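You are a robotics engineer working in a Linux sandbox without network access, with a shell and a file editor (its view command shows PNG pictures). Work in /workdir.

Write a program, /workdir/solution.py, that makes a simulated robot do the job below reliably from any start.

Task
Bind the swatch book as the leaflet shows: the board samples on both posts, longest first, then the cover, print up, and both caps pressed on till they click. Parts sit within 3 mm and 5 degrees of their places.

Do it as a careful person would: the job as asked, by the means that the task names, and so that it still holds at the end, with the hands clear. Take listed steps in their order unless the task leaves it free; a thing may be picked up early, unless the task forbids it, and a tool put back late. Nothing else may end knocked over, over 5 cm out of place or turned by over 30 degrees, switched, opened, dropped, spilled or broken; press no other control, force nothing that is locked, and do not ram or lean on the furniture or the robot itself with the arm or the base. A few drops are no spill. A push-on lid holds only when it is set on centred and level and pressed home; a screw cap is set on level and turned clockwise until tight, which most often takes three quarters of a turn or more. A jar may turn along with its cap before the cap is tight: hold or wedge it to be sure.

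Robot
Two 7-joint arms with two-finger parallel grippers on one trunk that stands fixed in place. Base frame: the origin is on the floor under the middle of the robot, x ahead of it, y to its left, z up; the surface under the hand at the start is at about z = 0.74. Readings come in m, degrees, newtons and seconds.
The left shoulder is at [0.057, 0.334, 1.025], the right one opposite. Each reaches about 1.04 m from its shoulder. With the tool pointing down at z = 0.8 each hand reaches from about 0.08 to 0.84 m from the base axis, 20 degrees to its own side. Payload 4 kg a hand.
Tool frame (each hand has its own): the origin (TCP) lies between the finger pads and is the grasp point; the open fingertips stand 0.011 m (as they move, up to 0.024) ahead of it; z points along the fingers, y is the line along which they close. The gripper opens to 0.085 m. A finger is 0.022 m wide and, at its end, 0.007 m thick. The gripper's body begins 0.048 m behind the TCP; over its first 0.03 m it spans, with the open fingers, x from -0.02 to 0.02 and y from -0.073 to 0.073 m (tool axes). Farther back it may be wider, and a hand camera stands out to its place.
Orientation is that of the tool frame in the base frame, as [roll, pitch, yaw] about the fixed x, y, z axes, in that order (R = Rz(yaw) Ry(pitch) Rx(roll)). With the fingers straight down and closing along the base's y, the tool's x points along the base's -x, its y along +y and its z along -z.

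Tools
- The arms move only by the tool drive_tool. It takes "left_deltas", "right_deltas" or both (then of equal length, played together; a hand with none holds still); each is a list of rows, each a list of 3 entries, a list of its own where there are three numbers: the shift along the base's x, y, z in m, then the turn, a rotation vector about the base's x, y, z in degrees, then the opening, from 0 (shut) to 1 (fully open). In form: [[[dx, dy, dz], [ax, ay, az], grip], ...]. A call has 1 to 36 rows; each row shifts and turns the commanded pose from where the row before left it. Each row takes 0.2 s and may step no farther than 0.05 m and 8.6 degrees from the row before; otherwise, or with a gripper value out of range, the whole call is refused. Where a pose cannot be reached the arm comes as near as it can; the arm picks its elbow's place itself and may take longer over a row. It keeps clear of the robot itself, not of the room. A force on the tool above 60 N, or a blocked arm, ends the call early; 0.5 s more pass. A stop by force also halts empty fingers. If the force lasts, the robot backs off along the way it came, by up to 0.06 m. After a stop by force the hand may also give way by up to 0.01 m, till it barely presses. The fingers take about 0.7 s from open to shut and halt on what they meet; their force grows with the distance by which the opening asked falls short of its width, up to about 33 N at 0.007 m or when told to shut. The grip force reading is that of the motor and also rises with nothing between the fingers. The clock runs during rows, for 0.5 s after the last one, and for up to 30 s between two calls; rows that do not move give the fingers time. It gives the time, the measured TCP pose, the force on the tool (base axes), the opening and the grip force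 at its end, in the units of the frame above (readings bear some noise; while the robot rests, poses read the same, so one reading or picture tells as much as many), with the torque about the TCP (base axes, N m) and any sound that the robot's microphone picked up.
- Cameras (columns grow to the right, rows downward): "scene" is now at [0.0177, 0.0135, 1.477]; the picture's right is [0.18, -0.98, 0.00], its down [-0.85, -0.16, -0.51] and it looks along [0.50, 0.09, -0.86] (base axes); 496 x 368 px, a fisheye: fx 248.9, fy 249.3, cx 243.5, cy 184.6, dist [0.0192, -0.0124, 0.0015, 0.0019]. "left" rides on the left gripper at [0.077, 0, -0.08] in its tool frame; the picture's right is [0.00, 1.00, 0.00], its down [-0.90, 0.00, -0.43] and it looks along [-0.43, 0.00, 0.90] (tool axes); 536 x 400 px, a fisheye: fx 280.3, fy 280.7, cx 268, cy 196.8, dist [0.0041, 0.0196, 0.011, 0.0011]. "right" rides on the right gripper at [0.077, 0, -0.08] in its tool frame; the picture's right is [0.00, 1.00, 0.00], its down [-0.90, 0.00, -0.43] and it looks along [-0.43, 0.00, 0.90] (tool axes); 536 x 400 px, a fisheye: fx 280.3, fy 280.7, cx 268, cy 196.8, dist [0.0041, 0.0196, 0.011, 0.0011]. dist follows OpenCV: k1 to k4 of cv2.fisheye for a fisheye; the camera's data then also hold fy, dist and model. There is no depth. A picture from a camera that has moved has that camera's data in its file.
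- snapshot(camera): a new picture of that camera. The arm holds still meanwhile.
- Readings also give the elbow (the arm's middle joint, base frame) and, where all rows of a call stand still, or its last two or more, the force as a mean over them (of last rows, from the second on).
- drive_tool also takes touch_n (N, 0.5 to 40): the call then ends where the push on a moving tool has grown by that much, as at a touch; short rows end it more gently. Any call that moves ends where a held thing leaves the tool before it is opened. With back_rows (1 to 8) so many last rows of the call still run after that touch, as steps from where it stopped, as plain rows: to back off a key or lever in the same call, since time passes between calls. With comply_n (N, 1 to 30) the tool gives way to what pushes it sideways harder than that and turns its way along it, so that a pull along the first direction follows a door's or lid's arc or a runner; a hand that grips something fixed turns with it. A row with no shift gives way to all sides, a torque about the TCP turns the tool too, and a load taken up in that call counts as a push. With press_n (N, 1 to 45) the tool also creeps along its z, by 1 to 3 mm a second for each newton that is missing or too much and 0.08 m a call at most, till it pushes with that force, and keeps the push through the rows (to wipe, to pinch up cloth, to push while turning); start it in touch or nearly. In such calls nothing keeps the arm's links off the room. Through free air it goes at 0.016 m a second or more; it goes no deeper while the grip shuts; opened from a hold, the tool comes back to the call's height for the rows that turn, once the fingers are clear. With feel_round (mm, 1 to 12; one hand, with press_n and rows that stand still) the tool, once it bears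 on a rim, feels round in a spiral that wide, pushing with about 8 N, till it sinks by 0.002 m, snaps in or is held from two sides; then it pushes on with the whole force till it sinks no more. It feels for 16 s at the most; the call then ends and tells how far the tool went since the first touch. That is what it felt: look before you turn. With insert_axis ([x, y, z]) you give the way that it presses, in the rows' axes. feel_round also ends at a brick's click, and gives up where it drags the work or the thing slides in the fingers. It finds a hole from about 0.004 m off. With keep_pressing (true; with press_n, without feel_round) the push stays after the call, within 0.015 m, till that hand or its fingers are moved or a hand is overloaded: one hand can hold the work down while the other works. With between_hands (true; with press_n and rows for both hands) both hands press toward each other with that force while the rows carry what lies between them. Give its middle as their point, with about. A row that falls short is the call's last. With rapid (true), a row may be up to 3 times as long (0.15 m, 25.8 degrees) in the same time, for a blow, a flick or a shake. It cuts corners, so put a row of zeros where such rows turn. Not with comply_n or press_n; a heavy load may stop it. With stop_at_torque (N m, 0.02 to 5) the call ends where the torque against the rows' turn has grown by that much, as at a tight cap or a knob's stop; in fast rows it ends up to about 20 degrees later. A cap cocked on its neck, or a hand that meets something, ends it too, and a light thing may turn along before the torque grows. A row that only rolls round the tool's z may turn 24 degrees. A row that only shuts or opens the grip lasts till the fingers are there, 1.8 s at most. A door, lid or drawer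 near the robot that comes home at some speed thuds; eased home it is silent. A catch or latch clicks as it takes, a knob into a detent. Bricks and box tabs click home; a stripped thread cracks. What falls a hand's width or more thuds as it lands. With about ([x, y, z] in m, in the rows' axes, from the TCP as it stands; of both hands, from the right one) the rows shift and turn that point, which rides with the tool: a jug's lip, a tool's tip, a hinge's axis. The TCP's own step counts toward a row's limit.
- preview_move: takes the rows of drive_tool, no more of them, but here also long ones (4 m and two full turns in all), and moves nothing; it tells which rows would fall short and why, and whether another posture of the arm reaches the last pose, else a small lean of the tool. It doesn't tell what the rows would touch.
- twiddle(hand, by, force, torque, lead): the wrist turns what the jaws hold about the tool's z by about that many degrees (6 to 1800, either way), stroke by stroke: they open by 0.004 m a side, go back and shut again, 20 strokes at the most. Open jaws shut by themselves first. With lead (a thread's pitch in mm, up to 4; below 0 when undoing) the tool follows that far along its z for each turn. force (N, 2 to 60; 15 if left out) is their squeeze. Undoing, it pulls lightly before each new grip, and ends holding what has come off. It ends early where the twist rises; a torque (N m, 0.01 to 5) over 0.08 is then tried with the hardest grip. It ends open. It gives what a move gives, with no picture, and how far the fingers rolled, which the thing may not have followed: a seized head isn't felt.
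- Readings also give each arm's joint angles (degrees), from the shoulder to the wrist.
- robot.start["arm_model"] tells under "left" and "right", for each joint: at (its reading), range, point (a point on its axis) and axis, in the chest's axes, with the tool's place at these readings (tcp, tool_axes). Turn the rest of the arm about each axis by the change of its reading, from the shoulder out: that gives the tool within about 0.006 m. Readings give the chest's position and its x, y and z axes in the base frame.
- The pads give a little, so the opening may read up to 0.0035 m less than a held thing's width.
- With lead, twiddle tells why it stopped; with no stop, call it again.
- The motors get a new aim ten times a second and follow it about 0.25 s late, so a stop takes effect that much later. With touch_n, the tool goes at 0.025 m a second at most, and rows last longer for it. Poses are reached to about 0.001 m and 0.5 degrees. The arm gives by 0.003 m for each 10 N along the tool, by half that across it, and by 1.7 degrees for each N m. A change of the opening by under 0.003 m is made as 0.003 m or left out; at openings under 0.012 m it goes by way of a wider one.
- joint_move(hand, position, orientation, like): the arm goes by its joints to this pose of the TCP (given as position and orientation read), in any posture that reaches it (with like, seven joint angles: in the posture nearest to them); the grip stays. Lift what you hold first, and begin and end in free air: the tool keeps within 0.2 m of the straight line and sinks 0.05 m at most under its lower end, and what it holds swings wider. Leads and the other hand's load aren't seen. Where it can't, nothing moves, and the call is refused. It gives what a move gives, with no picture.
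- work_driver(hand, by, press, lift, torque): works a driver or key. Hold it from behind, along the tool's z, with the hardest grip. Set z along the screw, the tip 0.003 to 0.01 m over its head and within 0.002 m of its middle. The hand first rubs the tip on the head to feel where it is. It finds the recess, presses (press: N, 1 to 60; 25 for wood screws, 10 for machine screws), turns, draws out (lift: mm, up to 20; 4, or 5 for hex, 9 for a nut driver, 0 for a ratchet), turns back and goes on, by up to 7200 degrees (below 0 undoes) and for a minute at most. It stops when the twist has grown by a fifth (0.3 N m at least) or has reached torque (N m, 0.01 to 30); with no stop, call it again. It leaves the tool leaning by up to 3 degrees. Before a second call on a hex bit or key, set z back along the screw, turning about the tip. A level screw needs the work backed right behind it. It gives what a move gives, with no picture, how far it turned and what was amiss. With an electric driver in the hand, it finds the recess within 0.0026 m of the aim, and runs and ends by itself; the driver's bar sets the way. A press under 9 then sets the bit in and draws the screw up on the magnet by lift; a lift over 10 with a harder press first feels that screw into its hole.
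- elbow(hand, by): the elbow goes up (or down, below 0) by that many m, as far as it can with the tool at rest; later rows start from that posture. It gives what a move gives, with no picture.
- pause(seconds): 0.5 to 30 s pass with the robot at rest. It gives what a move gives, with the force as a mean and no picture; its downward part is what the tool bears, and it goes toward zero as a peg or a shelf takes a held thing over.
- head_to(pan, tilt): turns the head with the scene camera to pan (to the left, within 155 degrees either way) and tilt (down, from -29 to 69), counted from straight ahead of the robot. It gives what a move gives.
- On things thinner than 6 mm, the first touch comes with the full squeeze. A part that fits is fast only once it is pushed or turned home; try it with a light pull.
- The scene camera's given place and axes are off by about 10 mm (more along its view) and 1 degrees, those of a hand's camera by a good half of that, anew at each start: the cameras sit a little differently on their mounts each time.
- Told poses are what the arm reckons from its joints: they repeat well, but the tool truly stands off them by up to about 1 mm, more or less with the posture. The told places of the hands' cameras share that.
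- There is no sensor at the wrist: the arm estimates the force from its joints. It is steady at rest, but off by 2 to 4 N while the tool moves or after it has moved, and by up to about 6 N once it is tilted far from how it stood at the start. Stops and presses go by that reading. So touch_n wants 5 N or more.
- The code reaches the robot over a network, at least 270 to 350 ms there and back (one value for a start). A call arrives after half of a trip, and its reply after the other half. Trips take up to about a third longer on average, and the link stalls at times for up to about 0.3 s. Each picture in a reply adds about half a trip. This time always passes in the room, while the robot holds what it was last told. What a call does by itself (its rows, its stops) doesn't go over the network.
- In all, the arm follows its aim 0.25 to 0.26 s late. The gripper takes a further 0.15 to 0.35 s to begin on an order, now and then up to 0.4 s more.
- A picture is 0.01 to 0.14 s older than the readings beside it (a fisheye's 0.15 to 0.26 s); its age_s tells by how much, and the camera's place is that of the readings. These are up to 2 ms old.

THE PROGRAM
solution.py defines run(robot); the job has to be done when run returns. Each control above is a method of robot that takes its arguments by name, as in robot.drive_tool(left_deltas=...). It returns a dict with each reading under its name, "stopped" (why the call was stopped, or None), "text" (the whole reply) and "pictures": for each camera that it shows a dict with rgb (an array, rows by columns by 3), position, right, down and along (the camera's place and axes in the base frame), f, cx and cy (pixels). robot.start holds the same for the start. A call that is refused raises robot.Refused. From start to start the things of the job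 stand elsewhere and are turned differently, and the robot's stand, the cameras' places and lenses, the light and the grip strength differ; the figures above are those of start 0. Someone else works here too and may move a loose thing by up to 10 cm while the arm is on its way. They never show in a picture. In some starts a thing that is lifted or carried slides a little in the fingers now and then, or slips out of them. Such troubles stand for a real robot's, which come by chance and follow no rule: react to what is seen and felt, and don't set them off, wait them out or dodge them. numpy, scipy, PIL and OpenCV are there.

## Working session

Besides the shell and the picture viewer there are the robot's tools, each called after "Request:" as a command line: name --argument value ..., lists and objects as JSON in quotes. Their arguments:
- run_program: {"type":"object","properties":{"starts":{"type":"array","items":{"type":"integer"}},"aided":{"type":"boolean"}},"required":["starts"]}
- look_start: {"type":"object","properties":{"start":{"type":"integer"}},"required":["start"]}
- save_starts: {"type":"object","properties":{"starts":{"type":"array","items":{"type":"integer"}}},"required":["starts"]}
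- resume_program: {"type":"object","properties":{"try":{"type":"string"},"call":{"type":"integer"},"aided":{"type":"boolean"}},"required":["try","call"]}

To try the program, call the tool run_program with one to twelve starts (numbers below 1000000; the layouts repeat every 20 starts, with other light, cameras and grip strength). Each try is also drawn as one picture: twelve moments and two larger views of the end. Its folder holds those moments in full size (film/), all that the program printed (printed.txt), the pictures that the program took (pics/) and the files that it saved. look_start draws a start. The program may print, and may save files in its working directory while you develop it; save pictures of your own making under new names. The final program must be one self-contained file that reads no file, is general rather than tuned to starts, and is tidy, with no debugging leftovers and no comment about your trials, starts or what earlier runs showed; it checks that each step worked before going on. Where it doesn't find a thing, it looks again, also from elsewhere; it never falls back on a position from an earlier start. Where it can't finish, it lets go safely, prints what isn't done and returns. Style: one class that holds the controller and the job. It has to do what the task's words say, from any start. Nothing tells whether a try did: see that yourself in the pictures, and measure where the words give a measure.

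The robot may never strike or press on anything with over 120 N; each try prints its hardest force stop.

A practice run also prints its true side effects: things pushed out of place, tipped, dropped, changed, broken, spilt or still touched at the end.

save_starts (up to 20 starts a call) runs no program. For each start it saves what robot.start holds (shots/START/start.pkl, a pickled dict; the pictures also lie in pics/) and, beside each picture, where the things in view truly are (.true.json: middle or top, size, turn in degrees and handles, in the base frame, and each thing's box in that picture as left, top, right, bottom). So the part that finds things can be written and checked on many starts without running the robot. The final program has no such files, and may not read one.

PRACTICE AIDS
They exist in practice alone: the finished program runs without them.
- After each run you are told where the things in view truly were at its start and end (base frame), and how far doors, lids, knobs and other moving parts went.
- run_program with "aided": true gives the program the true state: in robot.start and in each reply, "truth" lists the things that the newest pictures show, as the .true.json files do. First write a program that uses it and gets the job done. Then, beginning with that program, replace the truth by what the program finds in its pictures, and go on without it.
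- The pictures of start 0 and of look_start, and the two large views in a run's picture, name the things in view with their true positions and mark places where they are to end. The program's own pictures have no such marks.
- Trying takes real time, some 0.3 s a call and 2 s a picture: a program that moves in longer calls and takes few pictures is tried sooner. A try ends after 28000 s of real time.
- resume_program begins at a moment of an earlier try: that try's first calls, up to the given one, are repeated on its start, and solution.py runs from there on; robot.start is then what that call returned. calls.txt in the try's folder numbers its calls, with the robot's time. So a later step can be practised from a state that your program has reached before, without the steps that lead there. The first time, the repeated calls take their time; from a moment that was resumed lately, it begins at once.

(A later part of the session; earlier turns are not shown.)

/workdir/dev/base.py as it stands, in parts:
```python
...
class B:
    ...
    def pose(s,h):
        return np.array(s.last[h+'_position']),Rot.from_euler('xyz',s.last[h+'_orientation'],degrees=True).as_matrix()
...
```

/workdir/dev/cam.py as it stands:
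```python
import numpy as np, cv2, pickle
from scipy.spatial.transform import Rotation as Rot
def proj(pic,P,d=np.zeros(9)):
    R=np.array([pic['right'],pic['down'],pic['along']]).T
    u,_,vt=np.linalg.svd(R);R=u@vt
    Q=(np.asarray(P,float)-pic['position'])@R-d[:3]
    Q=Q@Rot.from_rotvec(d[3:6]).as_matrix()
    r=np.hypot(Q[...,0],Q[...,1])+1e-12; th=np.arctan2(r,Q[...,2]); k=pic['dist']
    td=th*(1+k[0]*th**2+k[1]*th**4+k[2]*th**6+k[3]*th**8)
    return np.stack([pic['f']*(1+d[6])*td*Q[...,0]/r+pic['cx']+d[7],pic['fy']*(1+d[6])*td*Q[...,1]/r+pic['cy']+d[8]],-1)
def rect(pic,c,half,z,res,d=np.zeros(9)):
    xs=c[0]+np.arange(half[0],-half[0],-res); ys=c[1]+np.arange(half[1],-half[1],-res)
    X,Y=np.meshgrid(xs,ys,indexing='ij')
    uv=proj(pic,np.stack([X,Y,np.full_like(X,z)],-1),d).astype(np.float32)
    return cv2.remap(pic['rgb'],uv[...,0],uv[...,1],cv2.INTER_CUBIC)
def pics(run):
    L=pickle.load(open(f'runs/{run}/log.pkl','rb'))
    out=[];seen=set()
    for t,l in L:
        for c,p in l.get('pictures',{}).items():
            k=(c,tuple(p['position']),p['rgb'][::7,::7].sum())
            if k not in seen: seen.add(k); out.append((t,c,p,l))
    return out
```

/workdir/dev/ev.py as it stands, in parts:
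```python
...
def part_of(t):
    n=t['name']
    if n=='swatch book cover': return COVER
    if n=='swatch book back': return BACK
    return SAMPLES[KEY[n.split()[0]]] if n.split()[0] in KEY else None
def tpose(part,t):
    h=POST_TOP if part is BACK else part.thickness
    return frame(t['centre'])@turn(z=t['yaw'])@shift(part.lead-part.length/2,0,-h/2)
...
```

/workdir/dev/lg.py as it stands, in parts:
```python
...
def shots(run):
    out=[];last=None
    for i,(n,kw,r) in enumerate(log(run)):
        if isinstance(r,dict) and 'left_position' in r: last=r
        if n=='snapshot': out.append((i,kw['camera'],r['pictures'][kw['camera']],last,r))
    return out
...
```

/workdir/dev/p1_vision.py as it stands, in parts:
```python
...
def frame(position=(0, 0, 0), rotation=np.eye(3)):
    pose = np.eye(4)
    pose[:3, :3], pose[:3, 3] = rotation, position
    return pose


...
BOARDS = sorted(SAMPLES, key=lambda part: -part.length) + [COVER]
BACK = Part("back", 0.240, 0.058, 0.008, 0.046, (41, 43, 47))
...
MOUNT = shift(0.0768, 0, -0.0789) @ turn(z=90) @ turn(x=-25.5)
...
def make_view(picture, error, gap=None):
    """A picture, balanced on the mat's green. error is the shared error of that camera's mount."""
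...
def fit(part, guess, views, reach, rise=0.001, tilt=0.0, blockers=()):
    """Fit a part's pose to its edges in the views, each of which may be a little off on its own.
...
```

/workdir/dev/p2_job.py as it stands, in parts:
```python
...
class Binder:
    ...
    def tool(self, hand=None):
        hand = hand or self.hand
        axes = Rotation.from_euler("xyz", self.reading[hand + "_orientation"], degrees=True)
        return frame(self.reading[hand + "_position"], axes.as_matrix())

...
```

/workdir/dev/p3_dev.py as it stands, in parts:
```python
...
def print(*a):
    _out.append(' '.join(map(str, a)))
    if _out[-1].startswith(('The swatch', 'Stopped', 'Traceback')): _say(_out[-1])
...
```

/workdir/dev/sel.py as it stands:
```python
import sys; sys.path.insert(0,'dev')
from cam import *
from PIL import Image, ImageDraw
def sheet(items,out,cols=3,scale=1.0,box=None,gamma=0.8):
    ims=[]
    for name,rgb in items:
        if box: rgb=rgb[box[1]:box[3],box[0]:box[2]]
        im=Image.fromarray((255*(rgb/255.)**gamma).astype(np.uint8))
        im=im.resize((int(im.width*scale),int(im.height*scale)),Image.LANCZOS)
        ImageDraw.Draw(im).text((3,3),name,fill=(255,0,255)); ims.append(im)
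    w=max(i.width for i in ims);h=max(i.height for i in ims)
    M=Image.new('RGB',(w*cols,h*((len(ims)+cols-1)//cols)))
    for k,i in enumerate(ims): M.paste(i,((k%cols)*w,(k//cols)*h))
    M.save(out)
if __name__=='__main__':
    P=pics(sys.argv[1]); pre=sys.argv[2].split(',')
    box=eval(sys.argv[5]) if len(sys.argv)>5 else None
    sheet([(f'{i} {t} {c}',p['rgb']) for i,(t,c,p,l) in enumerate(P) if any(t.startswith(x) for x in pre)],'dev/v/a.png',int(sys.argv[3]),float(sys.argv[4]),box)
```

View /workdir/dev/v/a.png

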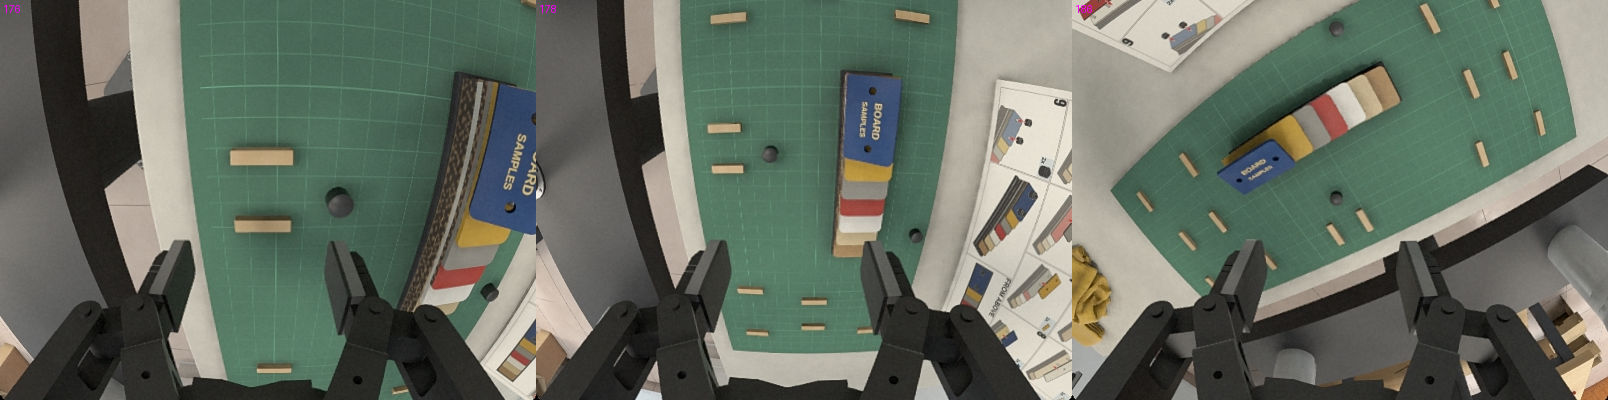

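```bash
cd /workdir; cat > dev/ev3.py <<'E'
from ev import *
from draw import canvas,drawfit,drawpart,sheet
run=sys.argv[1]; a,b=map(int,sys.argv[2].split('-')); name=sys.argv[3]
err,mat=pickle.load(open(f'runs/{run}/cal.pkl','rb')); out=[]
for i,cam,p,last,r in lg.shots(run):
    if a<=i<=b:
        v=make_view(p,err[cam],last[cam+'_finger_gap']); T={part_of(t):tpose(part_of(t),t) for t in r['truth'] if part_of(t)}
        q=[q for q in BOARDS if name in q.name][0]
        f=fit(q,T[q],[v],0.005,rise=0.005,tilt=2); 
        print(i,'tool',v.tool[:3,3]*1e3,last[cam+'_position'],'true',T[q][:3,3]*1e3,'fit',f.pose[:3,3]*1e3,f'e{f.edges:.2f} r{f.rims:.2f}','back',T[BACK][:2,3]*1e3 if BACK in T else '',[round(x) for x in last[cam+'_joint angles']])
E
grep -n -A3 '> bind (foam' runs/010_start25/debug.txt | cut -c1-100; python3 dev/ev3.py 010_start25 80-118 foam
```

```text
172:> bind (foam sample)
173-  #75 t180.2 l [ 399.9  420.6 1020.4] [179.8  -0.1  90.3] F[-0.5 -0.8  0.6] gap 62.1 J[8, 8, 27,
174-  #76 t182.6 r [ 396.9 -291.   839.9] [180.    0.   91.2] F[ 0.5 -1.2 -0.8] gap 62.1 J[5, 23, -2
175-  #77 snapshot {'camera': 'right'} 
80 tool [ 395.1 -296.2  773.5] [0.3956, -0.2989, 0.7746] true [ 396.1 -300.   755.5] fit [ 396.7 -299.7  756.4] e1.00 r0.85 back [547. -27.] [4, 33, -2, 127, 2, 21, 83]
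84 tool [481.4 -55.  838.7] [0.4818, -0.0578, 0.84] true [481.1 -59.  821.5] fit [482.2 -58.8 821.4] e1.00 r0.82 back [547. -27.] [33, 38, 0, 92, 0, 49, 57]
86 tool [546.3 -21.  831.7] [0.5473, -0.0236, 0.8327] true [547.  -25.  814.5] fit [546.7 -24.8 814.3] e1.00 r0.85 back [547. -27.] [32, 48, 0, 74, 0, 58, 57]
89 tool [546.2 -20.9 822.6] [0.5467, -0.0234, 0.8237] true [546.  -25.  804.5] fit [546.7 -24.7 805.2] e1.00 r0.88 back [547. -27.] [32, 48, 0, 75, 0, 57, 57]
92 tool [481.6 -54.2 839.3] [0.4819, -0.0569, 0.8403] true [482.1 -58.  821.5] fit [482.2 -57.9 821.9] e1.00 r0.85 back [547. -27.] [32, 39, -2, 92, 1, 50, 56]
94 tool [546.9 -20.8 832.2] [0.5474, -0.0234, 0.8334] true [548.  -25.  814.5] fit [547.5 -24.7 814.9] e1.00 r0.88 back [547. -27.] [32, 48, -1, 74, 2, 58, 56]
99 tool [547.  -20.  822.8] [0.5473, -0.0226, 0.8239] true [548.  -24.  805.5] fit [547.6 -23.7 805.5] e1.00 r0.88 back [547. -27.] [31, 48, -2, 75, 1, 57, 57]
102 tool [482.2 -53.8 838.5] [0.4825, -0.0565, 0.8394] true [482.1 -58.  820.5] fit [482.8 -57.5 821.1] e1.00 r0.88 back [547. -27.] [31, 39, -3, 92, 2, 50, 56]
104 tool [546.6 -23.1 832.3] [0.5472, -0.0256, 0.8336] true [547.  -27.  815.5] fit [547.2 -27.  814.9] e1.00 r0.88 back [547. -27.] [31, 47, -2, 75, 2, 58, 56]
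107 tool [546.1 -22.  793.8] [0.5468, -0.0243, 0.7945] true [546.  -26.  776.5] fit [546.7 -25.5 776.5] e1.00 r0.95 back [547. -26.] [31, 50, -2, 76, 2, 53, 56]
111 tool [546.9 -24.1 838.1] [0.5475, -0.0269, 0.8392] true [547.  -25.  772.5] fit [547.3 -25.2 773.1] e1.00 r0.93 back [547. -26.] [30, 47, -3, 75, 2, 58, 56]
113 tool [ 601.5 -301.1  838.9] [0.602, -0.3034, 0.8399] true [547.  -25.  772.5] fit [547.  -25.  772.5] e0.00 r0.00 back [547. -26.] [1, 43, -4, 82, 3, 55, 84]
116 tool [ 597.2 -309.3  773.7] [0.5972, -0.3119, 0.7744] true [547.  -25.  772.5] fit [547.  -25.  772.5] e0.00 r0.00 back [547. -26.] [0, 48, -3, 87, 3, 45, 85]
```

```bash
cd /workdir; cat > dev/ev4.py <<'E'
from ev import *
for run in sys.argv[1:]:
    M={'left':[],'right':[]}
    for i,cam,p,last,r in lg.shots(run):
        if cam=='scene': continue
        v=make_view(p,np.zeros(6),0.05)
        T=frame(last[cam+'_position'],Rotation.from_euler('xyz',last[cam+'_orientation'],degrees=True).as_matrix())
        D=inv(T)@v.camera@inv(MOUNT); M[cam].append([*((inv(T)@v.camera)[:3,3]*1e3),*Rotation.from_matrix(D[:3,:3]).as_rotvec(degrees=True)])
    print(run,*[f'{np.median(m,0)} dev{abs(m-np.median(m,0)).max(0)}' for m in map(np.array,M.values())])
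print(r.keys(), r['text'][:300])
E
python3 dev/ev4.py $(ls runs | grep ^010)
```

```text
010_start25 [ 76.4  -0.  -79.6  -0.   -0.    0. ] dev[1.  0.4 0.7 0.1 0.1 0.1] [ 79.5  -0.3 -77.7  -0.   -0.    0.1] dev[0.6 0.9 0.8 0.1 0.1 0.1]
010_start29 [ 77.3   0.6 -79.4   0.    0.   -0. ] dev[1.1 1.3 0.4 0.1 0.1 0.1] [ 76.5   0.2 -78.9   0.    0.   -0. ] dev[0.8 0.8 0.8 0.1 0.1 0.1]
010_start32 [ 77.3   0.7 -79.4  -0.   -0.    0. ] dev[0.7 1.7 0.5 0.1 0.1 0.1] [ 76.7   0.3 -78.7  -0.    0.    0. ] dev[0.6 0.9 0.8 0.1 0.1 0.1]
010_start33 [ 75.3   0.7 -76.3  -0.1   0.1  -0. ] dev[0.9 1.4 0.6 0.1 0.2 0.1] [ 76.5  -0.1 -78.6  -0.1   0.1  -0. ] dev[1.  0.6 1.1 0.2 0.1 0.1]
010_start34 [ 76.3   0.1 -79.5  -0.    0.   -0.1] dev[1.1 0.7 0.9 0.1 0.1 0.2] [ 76.8  -0.3 -78.9  -0.    0.1  -0. ] dev[0.6 0.4 0.5 0.1 0.1 0.1]
010_start35 [ 76.5   0.3 -79.5   0.1   0.    0. ] dev[0.9 0.8 0.4 0.1 0.1 0.1] [ 76.7  -0.2 -79.    0.1   0.    0. ] dev[0.7 0.7 0.9 0.2 0.1 0.1]
010_start36 [ 76.8   0.7 -79.4  -0.    0.1   0. ] dev[0.9 1.3 1.  0.4 0.1 0.1] [ 76.6   0.  -78.8  -0.    0.1   0. ] dev[1.  0.7 0.5 0.2 0.1 0.1]
010_start37 [ 76.5  -0.1 -79.6  -0.    0.   -0. ] dev[1.  0.6 0.5 0.1 0.1 0.1] [ 76.9  -0.3 -79.1  -0.    0.   -0. ] dev[0.8 0.8 0.9 0.1 0.1 0.1]
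010_start38 [ 77.3  -0.3 -79.6   0.   -0.    0. ] dev[1.2 0.5 0.6 0.1 0.1 0.1] [ 77.1   0.2 -79.1   0.   -0.    0. ] dev[0.7 0.9 0.7 0.2 0.2 0.1]
010_start39 [ 77.4  -0.2 -79.5   0.   -0.   -0. ] dev[1.  0.6 0.3 0.1 0.1 0.1] [ 77.1   0.3 -79.1   0.   -0.   -0. ] dev[0.7 0.9 0.4 0.1 0.1 0.2]
010_start40 [ 77.4   0.2 -79.4   0.   -0.   -0.2] dev[1.1 0.9 0.5 0.1 0.1 0.1] [ 76.7   0.2 -78.8   0.   -0.   -0.2] dev[0.8 0.9 0.6 0.1 0.1 0.1]
010_start46 [ 77.2  -0.7 -79.3   0.    0.1   0. ] dev[0.8 1.2 0.6 0.1 0.2 0.1] [ 77.2   0.1 -78.7   0.    0.1  -0. ] dev[1.  1.2 0.6 0.1 0.1 0.1]
dict_keys(['stopped', 'text', 'taken', 'truth', 'pictures']) taken
```

```bash
cd /workdir; ls; ls dev; wc -l dev/p1_vision.py dev/p2_job.py dev/p3_dev.py; cat dev/mk.sh; cat dev/p1_vision.py
```

```text
dev
pics
runs
shots
solution.py
start0
ba.py
ba2.py
ba3.py
base.py
cam.py
capdata.py
col.py
col2.py
draw.py
e1.py
e2.py
e3.py
e4.py
ev.py
ev2.py
ev3.py
ev4.py
fn.sh
lg.py
lst.py
mk.sh
mm.py
mont.py
p1_old.py
p1_vision.py
p2_job.py
p3_dev.py
replay.py
scan.py
sel.py
starts.txt
t.py
tc1.py
tc2.py
tc3.py
tc4.py
th.py
tv1.py
tv2.py
tv3.py
tv4.py
tv5.py
tv6.py
tv7.py
v
x1.py
  611 dev/p1_vision.py
  702 dev/p2_job.py
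   59 dev/p3_dev.py
 1372 total
#!/bin/sh
# mk.sh final | dev [extra.py]
cd /workdir
if [ "$1" = final ]; then cat dev/p1_vision.py dev/p2_job.py > solution.py; else cat dev/p1_vision.py dev/p2_job.py dev/p3_dev.py $2 > solution.py; fi
python3 -c "import solution" && wc -l solution.py
"""Bind the swatch book: six board samples and the cover onto two posts, then two caps.

Lengths are in metres and poses are 4 x 4 matrices in the base frame. The frame of a board or of
the back lies on its underside, midway between the holes or posts, with x toward the far end. The
frame of a cap lies at its middle, with z from the open end to the dome.
"""
from collections import namedtuple
from types import SimpleNamespace

import cv2
import numpy as np
from numpy.linalg import inv, norm
from scipy.spatial.transform import Rotation


# ---------------------------------------------------------------- poses

def frame(position=(0, 0, 0), rotation=np.eye(3)):
    pose = np.eye(4)
    pose[:3, :3], pose[:3, 3] = rotation, position
    return pose


def shift(x=0.0, y=0.0, z=0.0):
    return frame((x, y, z))


def turn(x=0.0, y=0.0, z=0.0):
    """The turn by a rotation vector in degrees."""
    return nudge(np.radians([0, 0, 0, x, y, z]))


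def nudge(step):
    """The pose for a shift and a rotation vector in radians."""
    return frame(step[:3], cv2.Rodrigues(np.array(step[3:6], float))[0])


def apply(pose, points):
    return np.asarray(points) @ pose[:3, :3].T + pose[:3, 3]


def unit(vectors):
    return vectors / (norm(vectors, axis=-1, keepdims=True) + 1e-12)


def heading(pose):
    return np.degrees(np.arctan2(pose[1, 0], pose[0, 0]))


def lean(pose):
    """Degrees between a pose's z and straight up."""
    return np.degrees(np.arccos(np.clip(pose[2, 2], -1, 1)))


def level(pose, height=None):
    """The same place and heading, lying flat."""
    return shift(*pose[:2, 3], pose[2, 3] if height is None else height) @ turn(z=heading(pose))


def at_height(pose, height):
    return shift(z=height - pose[2, 3]) @ pose


def about(point, motion):
    """The same turn, made about a point."""
    return frame(point) @ motion @ inv(frame(point))


def turn_between(a, b):
    """The rotation vector in degrees, in base axes, from one pose to another."""
    return Rotation.from_matrix(b[:3, :3] @ a[:3, :3].T).as_rotvec(degrees=True)


def close(a, b, distance, degrees=180):
    return norm(a[:3, 3] - b[:3, 3]) <= distance and norm(turn_between(a, b)) <= degrees


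def pointing(position, yaw, pitch=0.0):
    """A tool pose with the fingers down. Yaw 0 has the camera toward the robot; pitch raises it."""
    return frame(position) @ turn(z=yaw) @ FINGERS_DOWN @ turn(y=pitch)


def yaw_of(tool):
    return np.degrees(np.arctan2(-tool[0, 1], tool[1, 1])) % 360


def between(a, b, step, degrees):
    """Tool poses from a on to b. The yaw never crosses 0, where the wrists' range ends."""
    yaws = yaw_of(a), yaw_of(b)
    start = turn(z=-yaws[0]) @ frame(rotation=a[:3, :3])
    tilt = turn_between(start, turn(z=-yaws[1]) @ b)
    count = int(max(norm(b[:3, 3] - a[:3, 3]) / step, (abs(yaws[1] - yaws[0]) + norm(tilt)) / degrees)) + 1
    return [frame(a[:3, 3] + part * (b - a)[:3, 3]) @ turn(z=np.interp(part, (0, 1), yaws)) @ turn(*part * tilt) @ start
            for part in np.arange(1, count + 1) / count]


# ---------------------------------------------------------------- the kit and the gripper

# lead: from the frame's origin to the square end. colour: in a picture balanced on the mat.
Part = namedtuple("Part", "name length width thickness lead colour")
SAMPLES = [
    Part("honeycomb sample", 0.232, 0.052, 0.010, 0.042, (136, 110, 79)),
    Part("double wall sample", 0.208, 0.052, 0.007, 0.042, (156, 139, 111)),
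    Part("foam sample", 0.184, 0.052, 0.005, 0.042, (191, 190, 189)),
    Part("red flute sample", 0.160, 0.052, 0.004, 0.042, (137, 49, 45)),
    Part("grey chip sample", 0.136, 0.052, 0.004, 0.042, (112, 112, 109)),
    Part("gold foil sample", 0.112, 0.052, 0.004, 0.042, (165, 130, 48)),
]
COVER = Part("cover", 0.084, 0.052, 0.005, 0.042, (42, 59, 99))
BOARDS = sorted(SAMPLES, key=lambda part: -part.length) + [COVER]
BACK = Part("back", 0.240, 0.058, 0.008, 0.046, (41, 43, 47))
MAT = Part("mat", 0.760, 0.320, 0.008, 0.380, (57, 90, 76))
CAP = Part("cap", 0.0178, 0.0178, 0.015, 0.0089, (50, 52, 55))
POSTS = (-0.028, 0.028)
POST_TOP, HOLE_RADIUS, CORNER = 0.057, 0.0037, 0.008
BORE_RADIUS, DOME = 0.0032, 0.0025
BATTEN_HEIGHT = 0.008
TABLE_HEIGHT = 0.74

FULL_GAP = 0.085
MOUNT = shift(0.0768, 0, -0.0789) @ turn(z=90) @ turn(x=-25.5)
FINGERS_DOWN = turn(y=180)


def finger_reach(gap):
    """How far the fingertips stand ahead of the TCP at this opening."""
    return float(np.interp(gap, [0, 0.018, 0.0336, 0.043, 0.052, 0.060, 0.0685, 0.077, 0.085],
                           [0.0242, 0.0243, 0.0231, 0.0221, 0.0207, 0.0190, 0.0168, 0.0140, 0.0106]))


def solid(part, pose, height=None):
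    """A part's bounding box: its pose, lowest corner and highest corner."""
    low = np.array([-part.lead, -part.width / 2, 0])
    return pose, low, low + [part.length, part.width, height or part.thickness]


def gripper_boxes(tool, gap):
    """Boxes round the fingertips, finger backs, links and body."""
    tip, half = finger_reach(gap), gap / 2
    boxes = [(tool, np.array([-0.02, -0.073, -0.078]), np.array([0.02, 0.073, -0.048]))]
    for width, inner, outer, near, far in ((0.011, half, half + 0.008, tip - 0.014, tip),
                                           (0.011, half, half + 0.016, tip - 0.032, tip - 0.014),
                                           (0.019, half - 0.002, min(half + 0.042, 0.073), -0.048, tip - 0.032)):
        boxes.append((tool, np.array([-width, inner, near]), np.array([width, outer, far])))
        boxes.append((tool, np.array([-width, -outer, near]), np.array([width, -inner, far])))
    return boxes


def leaflet_box(mat):
    """The space behind the mat where the leaflet leans."""
    return mat @ shift(y=MAT.width / 2 + 0.02) @ turn(x=-27), np.array([-0.6, 0, -0.2]), np.array([0.6, 0.5, 0.3])


def gripper_skin(gap):
    """Points all over the fingers, body, camera and wrist, in the tool's frame."""
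    boxes = [box[1:] for box in gripper_boxes(np.eye(4), gap)]
    boxes += [((0.02, -0.025, -0.12), (0.1, 0.025, -0.065)), ((-0.045, -0.045, -0.3), (0.045, 0.045, -0.078))]
    return np.vstack([np.reshape(np.meshgrid(*np.linspace(low, high, 4).T), (3, -1)).T for low, high in boxes])


def distance_to(box, points):
    """From the nearest of the points to a box; below 0 inside it."""
    pose, low, high = box
    beyond = abs(apply(inv(pose), points) - (low + high) / 2) - (high - low) / 2
    return (norm(np.maximum(beyond, 0), axis=1) + np.minimum(beyond.max(1), 0)).min()


# ---------------------------------------------------------------- pictures

GAMMA = 1.6


def tone(rgb):
    """Log brightness, red over green, and blue over green."""
    log = np.log(np.maximum(rgb, 0) + 10.0)
    return np.stack([log.mean(-1), log[..., 0] - log[..., 1], log[..., 2] - log[..., 1]], -1)


def likeness(rgb, colour, shading=0.22):
    """From 0 to 1: how well the pixels match a colour, allowing for so much shading."""
    wanted = tone(np.array(colour, float))
    spread = 0.07 + 0.12 * norm(wanted[1:])
    return np.exp(-0.5 * (((tone(rgb) - wanted) / [shading, spread, spread]) ** 2).sum(-1))


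def make_view(picture, error, gap=None):
    """A picture, balanced on the mat's green. error is the shared error of that camera's mount."""
    rgb = cv2.GaussianBlur(picture["rgb"].astype(np.float32), (0, 0), 0.5)
    green = (rgb[..., 1] > 1.25 * rgb[..., 0]) & (rgb[..., 1] > 1.05 * rgb[..., 2]) & (rgb[..., 1] > 40)
    if green.sum() > 1500:
        rgb *= MAT.colour / np.median(rgb[green], axis=0)
    axes = Rotation.from_matrix(np.array([picture["right"], picture["down"], picture["along"]]).T)
    camera = frame(picture["position"], axes.as_matrix())
    tool = camera @ inv(MOUNT)
    return SimpleNamespace(rgb=rgb, camera=camera, tool=tool, gap=gap, error=error,
                           focal=np.array([picture["f"], picture.get("fy", picture["f"])]),
                           centre=np.array([picture["cx"], picture["cy"]]),
                           dist=np.array(picture.get("dist", np.zeros(4))),
                           blockers=[] if gap is None else gripper_boxes(tool, gap))


def eye(view):
    return (view.camera @ nudge(view.error))[:3, 3]


def project(view, points, error=None):
    error = view.error if error is None else error
    camera = view.camera @ nudge(error)
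    local = (points - camera[:3, 3]) @ camera[:3, :3]
    radius = np.hypot(local[..., 0], local[..., 1]) + 1e-12
    angle = np.arctan2(radius, local[..., 2])
    bent = angle * np.polyval([*view.dist[::-1], 1], angle ** 2)
    return local[..., :2] * (bent / radius)[..., None] * view.focal + view.centre


def pixels(view, spots):
    """The colours at picture places of any shape."""
    flat = spots.reshape(len(spots), -1, 2).astype(np.float32)
    rgb = cv2.remap(view.rgb, flat[..., 0], flat[..., 1], cv2.INTER_CUBIC, borderMode=cv2.BORDER_REPLICATE)
    return rgb.reshape(*spots.shape[:-1], 3)


def in_sight(view, points, blockers=(), margin=0.0015):
    """Which points lie in the picture with neither the gripper nor one of the boxes before them."""
    spots = project(view, points)
    clear = ((spots > 4) & (spots < np.array(view.rgb.shape[1::-1]) - 5)).all(-1)
    for pose, low, high in [*view.blockers, *blockers]:
        start = apply(inv(pose), eye(view))
        way = apply(inv(pose), points) - start + 1e-12
        a, b = (low - margin - start) / way, (high + margin - start) / way
        enters, leaves = np.minimum(a, b).max(-1), np.maximum(a, b).min(-1)
        clear &= (enters > leaves) | (enters > 1) | (leaves < 0)
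    return clear


def overhead(view, middle, half, step, blockers=()):
    """The level square round a point as seen from above: its points, colours and what is in sight."""
    steps = np.arange(-round(half / step), round(half / step) + 1) * step
    points = np.asarray(middle) + np.stack([*np.meshgrid(steps, steps), np.zeros((len(steps),) * 2)], -1)
    return points, pixels(view, project(view, points)), in_sight(view, points, blockers)


# ---------------------------------------------------------------- outlines

def stroke(start, end, spacing):
    """Points and tangents along a straight edge."""
    start, end = np.array(start, float), np.array(end, float)
    count = max(2, int(norm(end - start) / spacing))
    return start + np.outer((np.arange(count) + 0.5) / count, end - start), np.tile(unit(end - start), (count, 1))


def circle(radius, height, count):
    angles = np.arange(count) * 2 * np.pi / count
    return np.c_[radius * np.cos(angles), radius * np.sin(angles), np.full(count, height)]


def rim(radius, height, x=0.0, count=20):
    """Points and tangents round a hole, clockwise from above."""
    points = circle(radius, height, count)
    return points + [x, 0, 0], unit(np.cross(points, [0, 0, 1]))


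def cap_outline(pose, view):
    """A cap's silhouette, and the rims within it that face the camera."""
    radius, half, camera = CAP.width / 2, CAP.thickness / 2, apply(inv(pose), eye(view))
    cloud = np.vstack([circle(radius, -half, 32), circle(radius, half - DOME, 32),
                       circle(0.7 * radius, half - DOME / 2, 24), circle(0.3 * radius, half - DOME / 10, 8)])
    ring = cloud[cv2.convexHull(project(view, apply(pose, cloud)).astype(np.float32), clockwise=True,
                                returnPoints=False)[:, 0]]
    ring = np.vstack([ring, ring[:1]])
    run = np.r_[0, np.cumsum(norm(np.diff(project(view, apply(pose, ring)), axis=0), axis=1))]
    marks = (np.arange(48) + 0.5) / 48 * run[-1]
    points = np.stack([np.interp(marks, run, ring[:, axis]) for axis in range(3)], -1)
    edges = [(points, unit(np.diff(ring, axis=0))[np.searchsorted(run, marks) - 1])]
    if abs(unit(camera)[2]) > 0.4:
        points, tangents = rim(radius, half - DOME if camera[2] > 0 else -half, count=36)
        before_wall = unit(points * [1, 1, 0]) @ unit(camera) > 0.25
        edges.append((points[before_wall], tangents[before_wall]))
        if camera[2] < 0:
            edges.append(rim(BORE_RADIUS, -half, count=12))
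    points, tangents = map(np.vstack, zip(*edges))
    return points, tangents, np.zeros(len(points)), np.arange(len(points)) >= len(marks)


def outline(part, pose, view):
    """A part's edges in its own frame, each running with the part on its left as the camera sees it.

    Gives points, tangents, the height of the side wall that blurs each edge, and which are rims.
    """
    if part is CAP:
        return cap_outline(pose, view)
    camera = apply(inv(pose), eye(view))
    near, far, side, top = -part.lead, part.length - part.lead, part.width / 2, part.thickness
    cut = CORNER if part in BOARDS else 0.002
    spacing = 0.006 if part is MAT else 0.003
    arc = circle(CORNER, top, 24) + [far - CORNER, 0, 0]
    corners = [(arc[[k, k + 1, k + 2]] + [0, way * (side - CORNER), 0], unit(arc[k + 1:k + 4] - arc[k - 1:k + 2]))
               for k, way in ((2, 1), (20, -1)) if part in BOARDS]
    points, tangents = map(np.vstack, zip(
        stroke((near + 0.002, -side, top), (far - cut, -side, top), spacing),
        stroke((far, cut - side, top), (far, side - cut, top), spacing / 1.5),
        stroke((far - cut, side, top), (near + 0.002, side, top), spacing),
        stroke((near, side - 0.002, top), (near, 0.002 - side, top), spacing / 1.5),
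        *corners))
    on_rim = np.zeros(len(points), bool)
    for x in POSTS if part in BOARDS else ():
        more, ways = rim(HOLE_RADIUS, top, x)
        points, tangents, on_rim = np.vstack([points, more]), np.vstack([tangents, ways]), np.r_[on_rim, [True] * len(more)]
    wall = top * (((camera - points) * np.cross(tangents, [0, 0, 1])).sum(1) > 0) * (part is not MAT)
    if part is BACK:
        points[:, 2] -= wall
        wall *= 0
    points[:, 2] -= wall / 2
    return points, tangents, wall, on_rim


def find_edges(part, pose, view, reach, blockers=()):
    """Look for a part's edges within reach of where the pose puts them."""
    points, tangents, wall, on_rim = outline(part, pose, view)
    world = apply(pose, points)
    keep = in_sight(view, world, blockers)
    if keep.sum() < 6:
        return None
    total = len(points)
    points, tangents, wall, on_rim, world = (a[keep] for a in (points, tangents, wall, on_rim, world))
< truncated lines 388-394 >
... * width.max())) + 6
    offsets = np.arange(-count, count + 1) / 2
    profile = pixels(view, spots[:, None, None] + offsets[None, :, None, None] * outward[:, None, None]
                     + np.array([-0.8, 0, 0.8])[None, None, :, None] * along[:, None, None]).mean(2)
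    light = 100 / GAMMA * (np.maximum(profile, 0) / 100) ** GAMMA
    slope = norm(light[:, 2:] - light[:, :-2], axis=2)
    inside, outside, offsets = profile[:, :-10], profile[:, 10:], offsets[5:-5]
    before, here, after = slope[:, 3:-5], slope[:, 4:-4], slope[:, 5:-3]
    lighter, redder, _ = np.moveaxis(tone(outside) - tone(inside), -1, 0)
    if part is CAP:
        fits = on_rim[:, None] | (inside.mean(-1) < 110) & ((lighter > 0.15) | (redder < -0.1))
    elif part is BACK:
        fits = (inside.mean(-1) < 95) & (tone(inside)[..., 1] > -0.25) & (redder < -0.08)
    else:
        fits = likeness(inside, part.colour, 0.4)
    merit = (fits > 0.08) * (here >= before) * (here >= after) * (here > 3) * np.sqrt(here * fits)
    merit *= np.exp(-0.5 * (offsets / width[:, None]) ** 2) * (abs(offsets) <= width[:, None] + 0.5)
    rows, best = np.arange(len(spots)), merit.argmax(1)
    before, here, after = before[rows, best], here[rows, best], after[rows, best]
    offset = offsets[best] + 0.25 * np.clip((after - before) / (2 * here - before - after + 1e-6), -1, 1)
    return SimpleNamespace(view=view, points=points, spots=spots + offset[:, None] * outward, outward=outward,
                           found=merit[rows, best] > 0, blur=blur, on_rim=on_rim, scale=scale, share=len(points) / total)


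def misfit(edges, pose, error=None):
    """Pixels from the posed outline to the edges that were found."""
    return ((project(edges.view, apply(pose, edges.points), error) - edges.spots) * edges.outward).sum(1)


def adjust(blocks, start, spread, reach, rounds=3):
    """Robust Gauss-Newton round zero. A block is (edges, its unknowns, misfit as their function)."""
    values, free = start.copy(), spread > 0
    for _ in range(rounds):
        normal, pull = np.diag(1 / np.where(free, spread, 1) ** 2), -values / np.where(free, spread, 1) ** 2
        for edges, unknowns, function in blocks:
            residual = function(values[unknowns])
            slopes = np.zeros((len(residual), len(unknowns)))
            for column in np.flatnonzero(free[unknowns]):
                slopes[:, column] = (function(values[unknowns] + 1e-6 * (np.arange(len(unknowns)) == column)) - residual) / 1e-6
            tolerance = np.maximum(0.4, reach * edges.scale / 3) + edges.blur
            weights = edges.found / (1 + (residual / tolerance) ** 2) / (tolerance + 0.2) ** 2
            normal[np.ix_(unknowns, unknowns)] += slopes.T @ (slopes * weights[:, None])
            pull[unknowns] -= slopes.T @ (weights * residual)
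        values += np.linalg.solve(normal, pull)
    return values


def fit(part, guess, views, reach, rise=0.001, tilt=0.0, blockers=()):
    """Fit a part's pose to its edges in the views, each of which may be a little off on its own.

    reach is how far off the guess may be; rise and tilt (degrees) are how far its height and lean
    may give. Gives the pose, the share of the edges and of the rims in sight that agree with it,
    the share of the outline that is in sight, and the mean miss in pixels.
    """
    def posed(values):
        return shift(*values[:3]) @ shift(*values[6:]) @ guess @ nudge([0, 0, 0, *values[3:6]])

    spread = np.r_[reach, reach, rise, np.radians([tilt, tilt]), 0 if part is CAP else reach / 0.04,
                   np.full(3 * len(views), 0.0005 if len(views) > 1 else 0)]
    values = np.zeros(len(spread))
    for width in [reach / 1.8 ** k for k in range(8) if reach / 1.8 ** k > 0.0008] + [0.0006]:
        blocks = []
        for index, view in enumerate(views):
            unknowns = np.r_[:6, 6 + 3 * index:9 + 3 * index]
            edges = find_edges(part, posed(values[unknowns]), view, width, blockers)
            if edges:
                blocks.append((edges, unknowns, lambda values, edges=edges: misfit(edges, posed(values))))
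        values = adjust(blocks, values, spread, width)
    found = SimpleNamespace(pose=posed(values[:6]), edges=0.0, rims=0.0, seen=0.0, miss=9.0, traces=[b[0] for b in blocks])
    if blocks:
        misses = np.concatenate([np.where(edges.found, abs(function(values[unknowns])) - 1.2 * edges.blur, 9)
                                 for edges, unknowns, function in blocks]).clip(0, 1.5)
        on_rim = np.concatenate([edges.on_rim for edges in found.traces])
        found.edges = (misses[~on_rim] < 0.9).sum() / max((~on_rim).sum(), 1)
        found.rims = (misses[on_rim] < 0.9).sum() / max(on_rim.sum(), 16)
        found.seen, found.miss = max(edges.share for edges in found.traces), misses.mean()
    return found


def calibrate(sightings):
    """The error of one camera's mount that best reconciles what several of its views show.

    A sighting is a part, its pose at rest, and its edges in one view. Also gives the share of the
    edges that agree in the end.
    """
    spread = [0.007] * 3 + [0.012] * 3 + [0.0005]
    slots, blocks = {}, []

    def slot(key, widths):
        if key not in slots:
            slots[key] = len(spread) + np.arange(len(widths))
            spread.extend(widths)
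        return slots[key]

    for part, pose, edges in sightings:
        unknowns = np.r_[:7, slot(part, [0.03, 0.03, 0.0002, 0, 0, 0.1]), slot(id(edges.view), [0.0003] * 3 + [0.0008] * 3)]

        def function(values, edges=edges, pose=pose):
            slack = edges.view.tool @ nudge(values[13:]) @ inv(edges.view.tool)
            return misfit(edges, slack @ shift(z=values[6]) @ pose @ nudge(values[7:13]), values[:6])

        blocks.append((edges, unknowns, function))
    values = np.zeros(len(spread))
    for reach in (0.03, 0.003, 0.0006):
        values = adjust(blocks, values, np.array(spread), reach)
    errors = [(abs(function(values[unknowns])) - 1.2 * edges.blur)[edges.found] for edges, unknowns, function in blocks]
    return values[:6], np.mean(np.concatenate(errors) < 0.9)


# ---------------------------------------------------------------- searching

def candidates(part, view, middle, half, blockers=(), count=3):
    """Likely level poses for a part in the square round middle, which is at the height of its top."""
    step = 0.003
    points, rgb, clear = overhead(view, middle, half, step, blockers)
    match = np.clip(4 * likeness(rgb, part.colour) - 1, -1, 1) * clear
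    if (match > 0).sum() * step ** 2 < 0.25 * part.length * part.width:
        return []
    layers = np.dstack([match, tone(rgb)[..., 0], clear]).astype(np.float32)
    size, long, wide = len(match), round(part.length / step), round(part.width / step)
    padded = int(size * 1.42) | 1
    options = []
    for angle in range(0, 180, 4):
        warp = cv2.getRotationMatrix2D(((size - 1) / 2,) * 2, angle, 1)
        warp[:, 2] += (padded - size) / 2
        match, light, known = cv2.split(cv2.warpAffine(layers, warp, (padded, padded)))
        score = cv2.blur(match, (long | 1, (wide - 2) | 1))
        for axis, span, run in ((0, wide, (long | 1, 1)), (1, long, (1, wide | 1))):
            ahead, behind = np.roll(np.dstack([light, match, known]), -1, axis), np.roll(np.dstack([light, match, known]), 1, axis)
            jump = np.maximum(abs(ahead - behind)[..., 0] / 0.15, abs(ahead - behind)[..., 1] / 1.5)
            border = cv2.blur((np.minimum(jump, 1) - 0.4) * ahead[..., 2] * behind[..., 2], run)
            score += 0.25 * (np.roll(border, round(span / 2), axis) + np.roll(border, -round(span / 2), axis))
        for _ in range(2):
            _, peak, _, spot = cv2.minMaxLoc(score)
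            offset = cv2.invertAffineTransform(warp) @ [*spot, 1] * step
            options.append((peak, points[0, 0] + [*offset, -part.thickness], angle))
            cv2.circle(score, spot, wide, -1, -1)
    chosen = []
    for peak, place, angle in sorted(options, key=lambda option: -option[0]):
        if peak > 0.3 and len(chosen) < count and all(norm(place - other) > 0.03 for other, _ in chosen):
            chosen.append((place, angle))
    return [frame(place) @ turn(z=angle + flip) @ shift(part.lead - part.length / 2)
            for place, angle in chosen for flip in (0, 180)]


def post_contrast(pose, view):
    """How strongly the posts stand out from their surroundings where this pose of the back has them."""
    axes = apply(pose, [[x, 0, z] for x in POSTS for z in np.linspace(0.025, POST_TOP - 0.002, 12)])
    clear = in_sight(view, axes)
    if not clear.any():
        return 0.0
    sideways = 0.007 * unit(np.cross(axes - eye(view), pose[:3, 2]))
    left, middle, right = (tone(pixels(view, project(view, axes + k * sideways))) for k in (-1, 0, 1))
    return float(np.minimum(norm(middle - left, axis=1), norm(middle - right, axis=1))[clear].sum() / len(axes))


def hole_contrast(part, pose, view, blockers=()):
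    """How strongly the less distinct of the holes in sight stands out from the board round it."""
    contrasts = []
    for x in POSTS:
        place = pose @ shift(x, 0, part.thickness)
        if in_sight(view, place[None, :3, 3], blockers)[0]:
            hole, ring = (tone(pixels(view, project(view, apply(place, points)))) for points in (
                np.vstack([circle(0.001, 0, 6), circle(0.003, 0, 12)]), circle(0.008, 0, 16)))
            contrasts.append(np.percentile(norm(hole - np.median(ring, axis=0), axis=1), 75))
    return min(contrasts, default=0.0)


def looks_like(part, pose, view, blockers=()):
    """Whether the face of a board at this pose is nearer in colour to that board than to any other."""
    face = apply(pose, [(x, y, part.thickness) for x in np.linspace(0.006, part.length - 0.006, 20) - part.lead
                        for y in (-0.017, 0.017)])
    clear = in_sight(view, face, blockers)
    if not clear.any():
        return False
    colour = np.median(pixels(view, project(view, face[clear])), axis=0)
    return part is max(BOARDS, key=lambda board: likeness(colour, board.colour, 0.5))


def refit(part, guess, view, blockers=()):
    """Fit a board or the bare back near a guess; None unless it convinces.

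    Only its round corners tell which way the cover lies.
    """
    guesses = [guess, guess @ turn(z=180)] if part is COVER else [guess]
    found = min((fit(part, pose, [view], 0.008, rise=0.006, tilt=0 if part is BACK else 2, blockers=blockers)
                 for pose in guesses), key=lambda found: found.miss)
    if found.edges < 0.8 or found.seen < 0.3:
        return None
    if part in BOARDS and not looks_like(part, found.pose, view, blockers):
        return None
    if part in SAMPLES and hole_contrast(part, found.pose, view, blockers) < 0.1:
        return None
    return found


def search(part, view, middle, half, blockers=()):
    """The best fit of a board or of the bare back in the square round middle, or None."""
    best, best_merit = None, 0
    for guess in candidates(part, view, middle, half, blockers):
        found = refit(part, guess, view, blockers)
        if found and found.seen > 0.55:
            proof = 4 * post_contrast(found.pose, view) if part is BACK else 1 - found.miss
            merit = (found.edges + proof) * np.sqrt(found.seen)
            if proof > 0.35 and merit > best_merit:
                best, best_merit = found, merit
    return best


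def on_mat(rgb):
    return (likeness(rgb, MAT.colour, 0.5) > 0.2).astype(np.uint8)


def search_mat(view):
    """The mat's pose, with its y away from the robot, or None."""
    step = 0.004
    points, rgb, clear = overhead(view, (0.5, 0, TABLE_HEIGHT + MAT.thickness), 0.8, step)
    green = cv2.morphologyEx(on_mat(rgb) * clear, cv2.MORPH_OPEN, np.ones((3, 3)))
    count, labels, stats, _ = cv2.connectedComponentsWithStats(cv2.dilate(green, np.ones((9, 9))))
    if count < 2:
        return None
    spots = points[(labels == 1 + stats[1:, cv2.CC_STAT_AREA].argmax()) & (green > 0)]
    middle, sides, angle = cv2.minAreaRect(spots[:, :2].astype(np.float32))
    if not np.allclose(sorted(sides), (MAT.width, MAT.length), atol=0.07):
        return None
    return shift(*middle, TABLE_HEIGHT) @ turn(z=(angle + 90 * (sides[1] > sides[0])) % 180 - 180)


def bare_spots(view, mat):
    """Places on the mat with nothing within 3 cm, those nearest to the camera first."""
    step = 0.003
    points, rgb, clear = overhead(view, at_height(view.tool, mat[2, 3] + MAT.thickness)[:3, 3], 0.3, step)
    bare = cv2.distanceTransform(cv2.medianBlur(on_mat(rgb) * clear, 3), cv2.DIST_L2, 5) * step > 0.03
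    spots = points[::5, ::5][bare[::5, ::5]]
    return spots[np.argsort(norm(spots - eye(view), axis=1))]


def cap_spots(view, middle, half, blockers=()):
    """Round, dark and colourless patches of a cap's size in the square round middle, the best first."""
    step = 0.0015
    points, rgb, clear = overhead(view, middle, half, step, blockers)
    light, red, blue = np.moveaxis(tone(rgb), -1, 0)
    dark = ((light < np.log(110)) & (red > -0.22) & (red < 0.12) & (abs(blue) < 0.22)).astype(np.float32)
    radius = np.hypot(*np.mgrid[-14:15, -14:15]) * step
    disc, ring = radius < 0.0065, (radius > 0.015) & (radius < 0.021)
    score = cv2.filter2D(dark * clear, -1, disc / disc.sum()) - cv2.filter2D(dark * clear, -1, ring / ring.sum())
    score = cv2.GaussianBlur(score, (0, 0), 1.5)
    spots = []
    while score.max() > 0.4 and len(spots) < 8:
        column, row = cv2.minMaxLoc(score)[3]
        spots.append(points[row, column])
        cv2.circle(score, (column, row), round(CAP.width / step), 0, -1)
    return spots


def bore_showing(pose, view):
    """How much darker the middle of the cap's end toward the camera is than the ring round it."""
    facing = unit(apply(inv(pose), eye(view)))[2]
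    if abs(facing) < 0.6:
        return 0.0
    middle, ring = (tone(pixels(view, project(view, apply(pose, circle(radius, np.sign(facing) * height, 12)))))[:, 0]
                    for radius, height in ((0.0015, CAP.thickness / 2), (0.0055, CAP.thickness / 2 - 0.0005)))
    return np.sign(facing) * (np.percentile(ring, 25) - np.median(middle) - 0.3)


def fit_cap(place, views, blockers=()):
    """The best fit of a cap at about this place, however it lies."""
    def doubt(found):
        return found.miss + sum(np.clip(bore_showing(found.pose, view), 0, 0.3) for view in views)

    lies = [(0, 0), (0, 180)] + [(yaw, 40) for yaw in range(0, 360, 90)] + [(yaw, 90) for yaw in range(0, 360, 30)]
    fits = []
    for reach, tried in ((0.005, lies[:2] + lies[6::3]), (0.003, lies)):
        fits += [fit(CAP, frame(place) @ turn(z=yaw) @ turn(y=tilt), views, reach, rise=0.005, tilt=20, blockers=blockers)
                 for yaw, tilt in tried]
        best = min(fits, key=doubt)
        place = best.pose[:3, 3]
        if best.edges < 0.5:
            break
    return best
```

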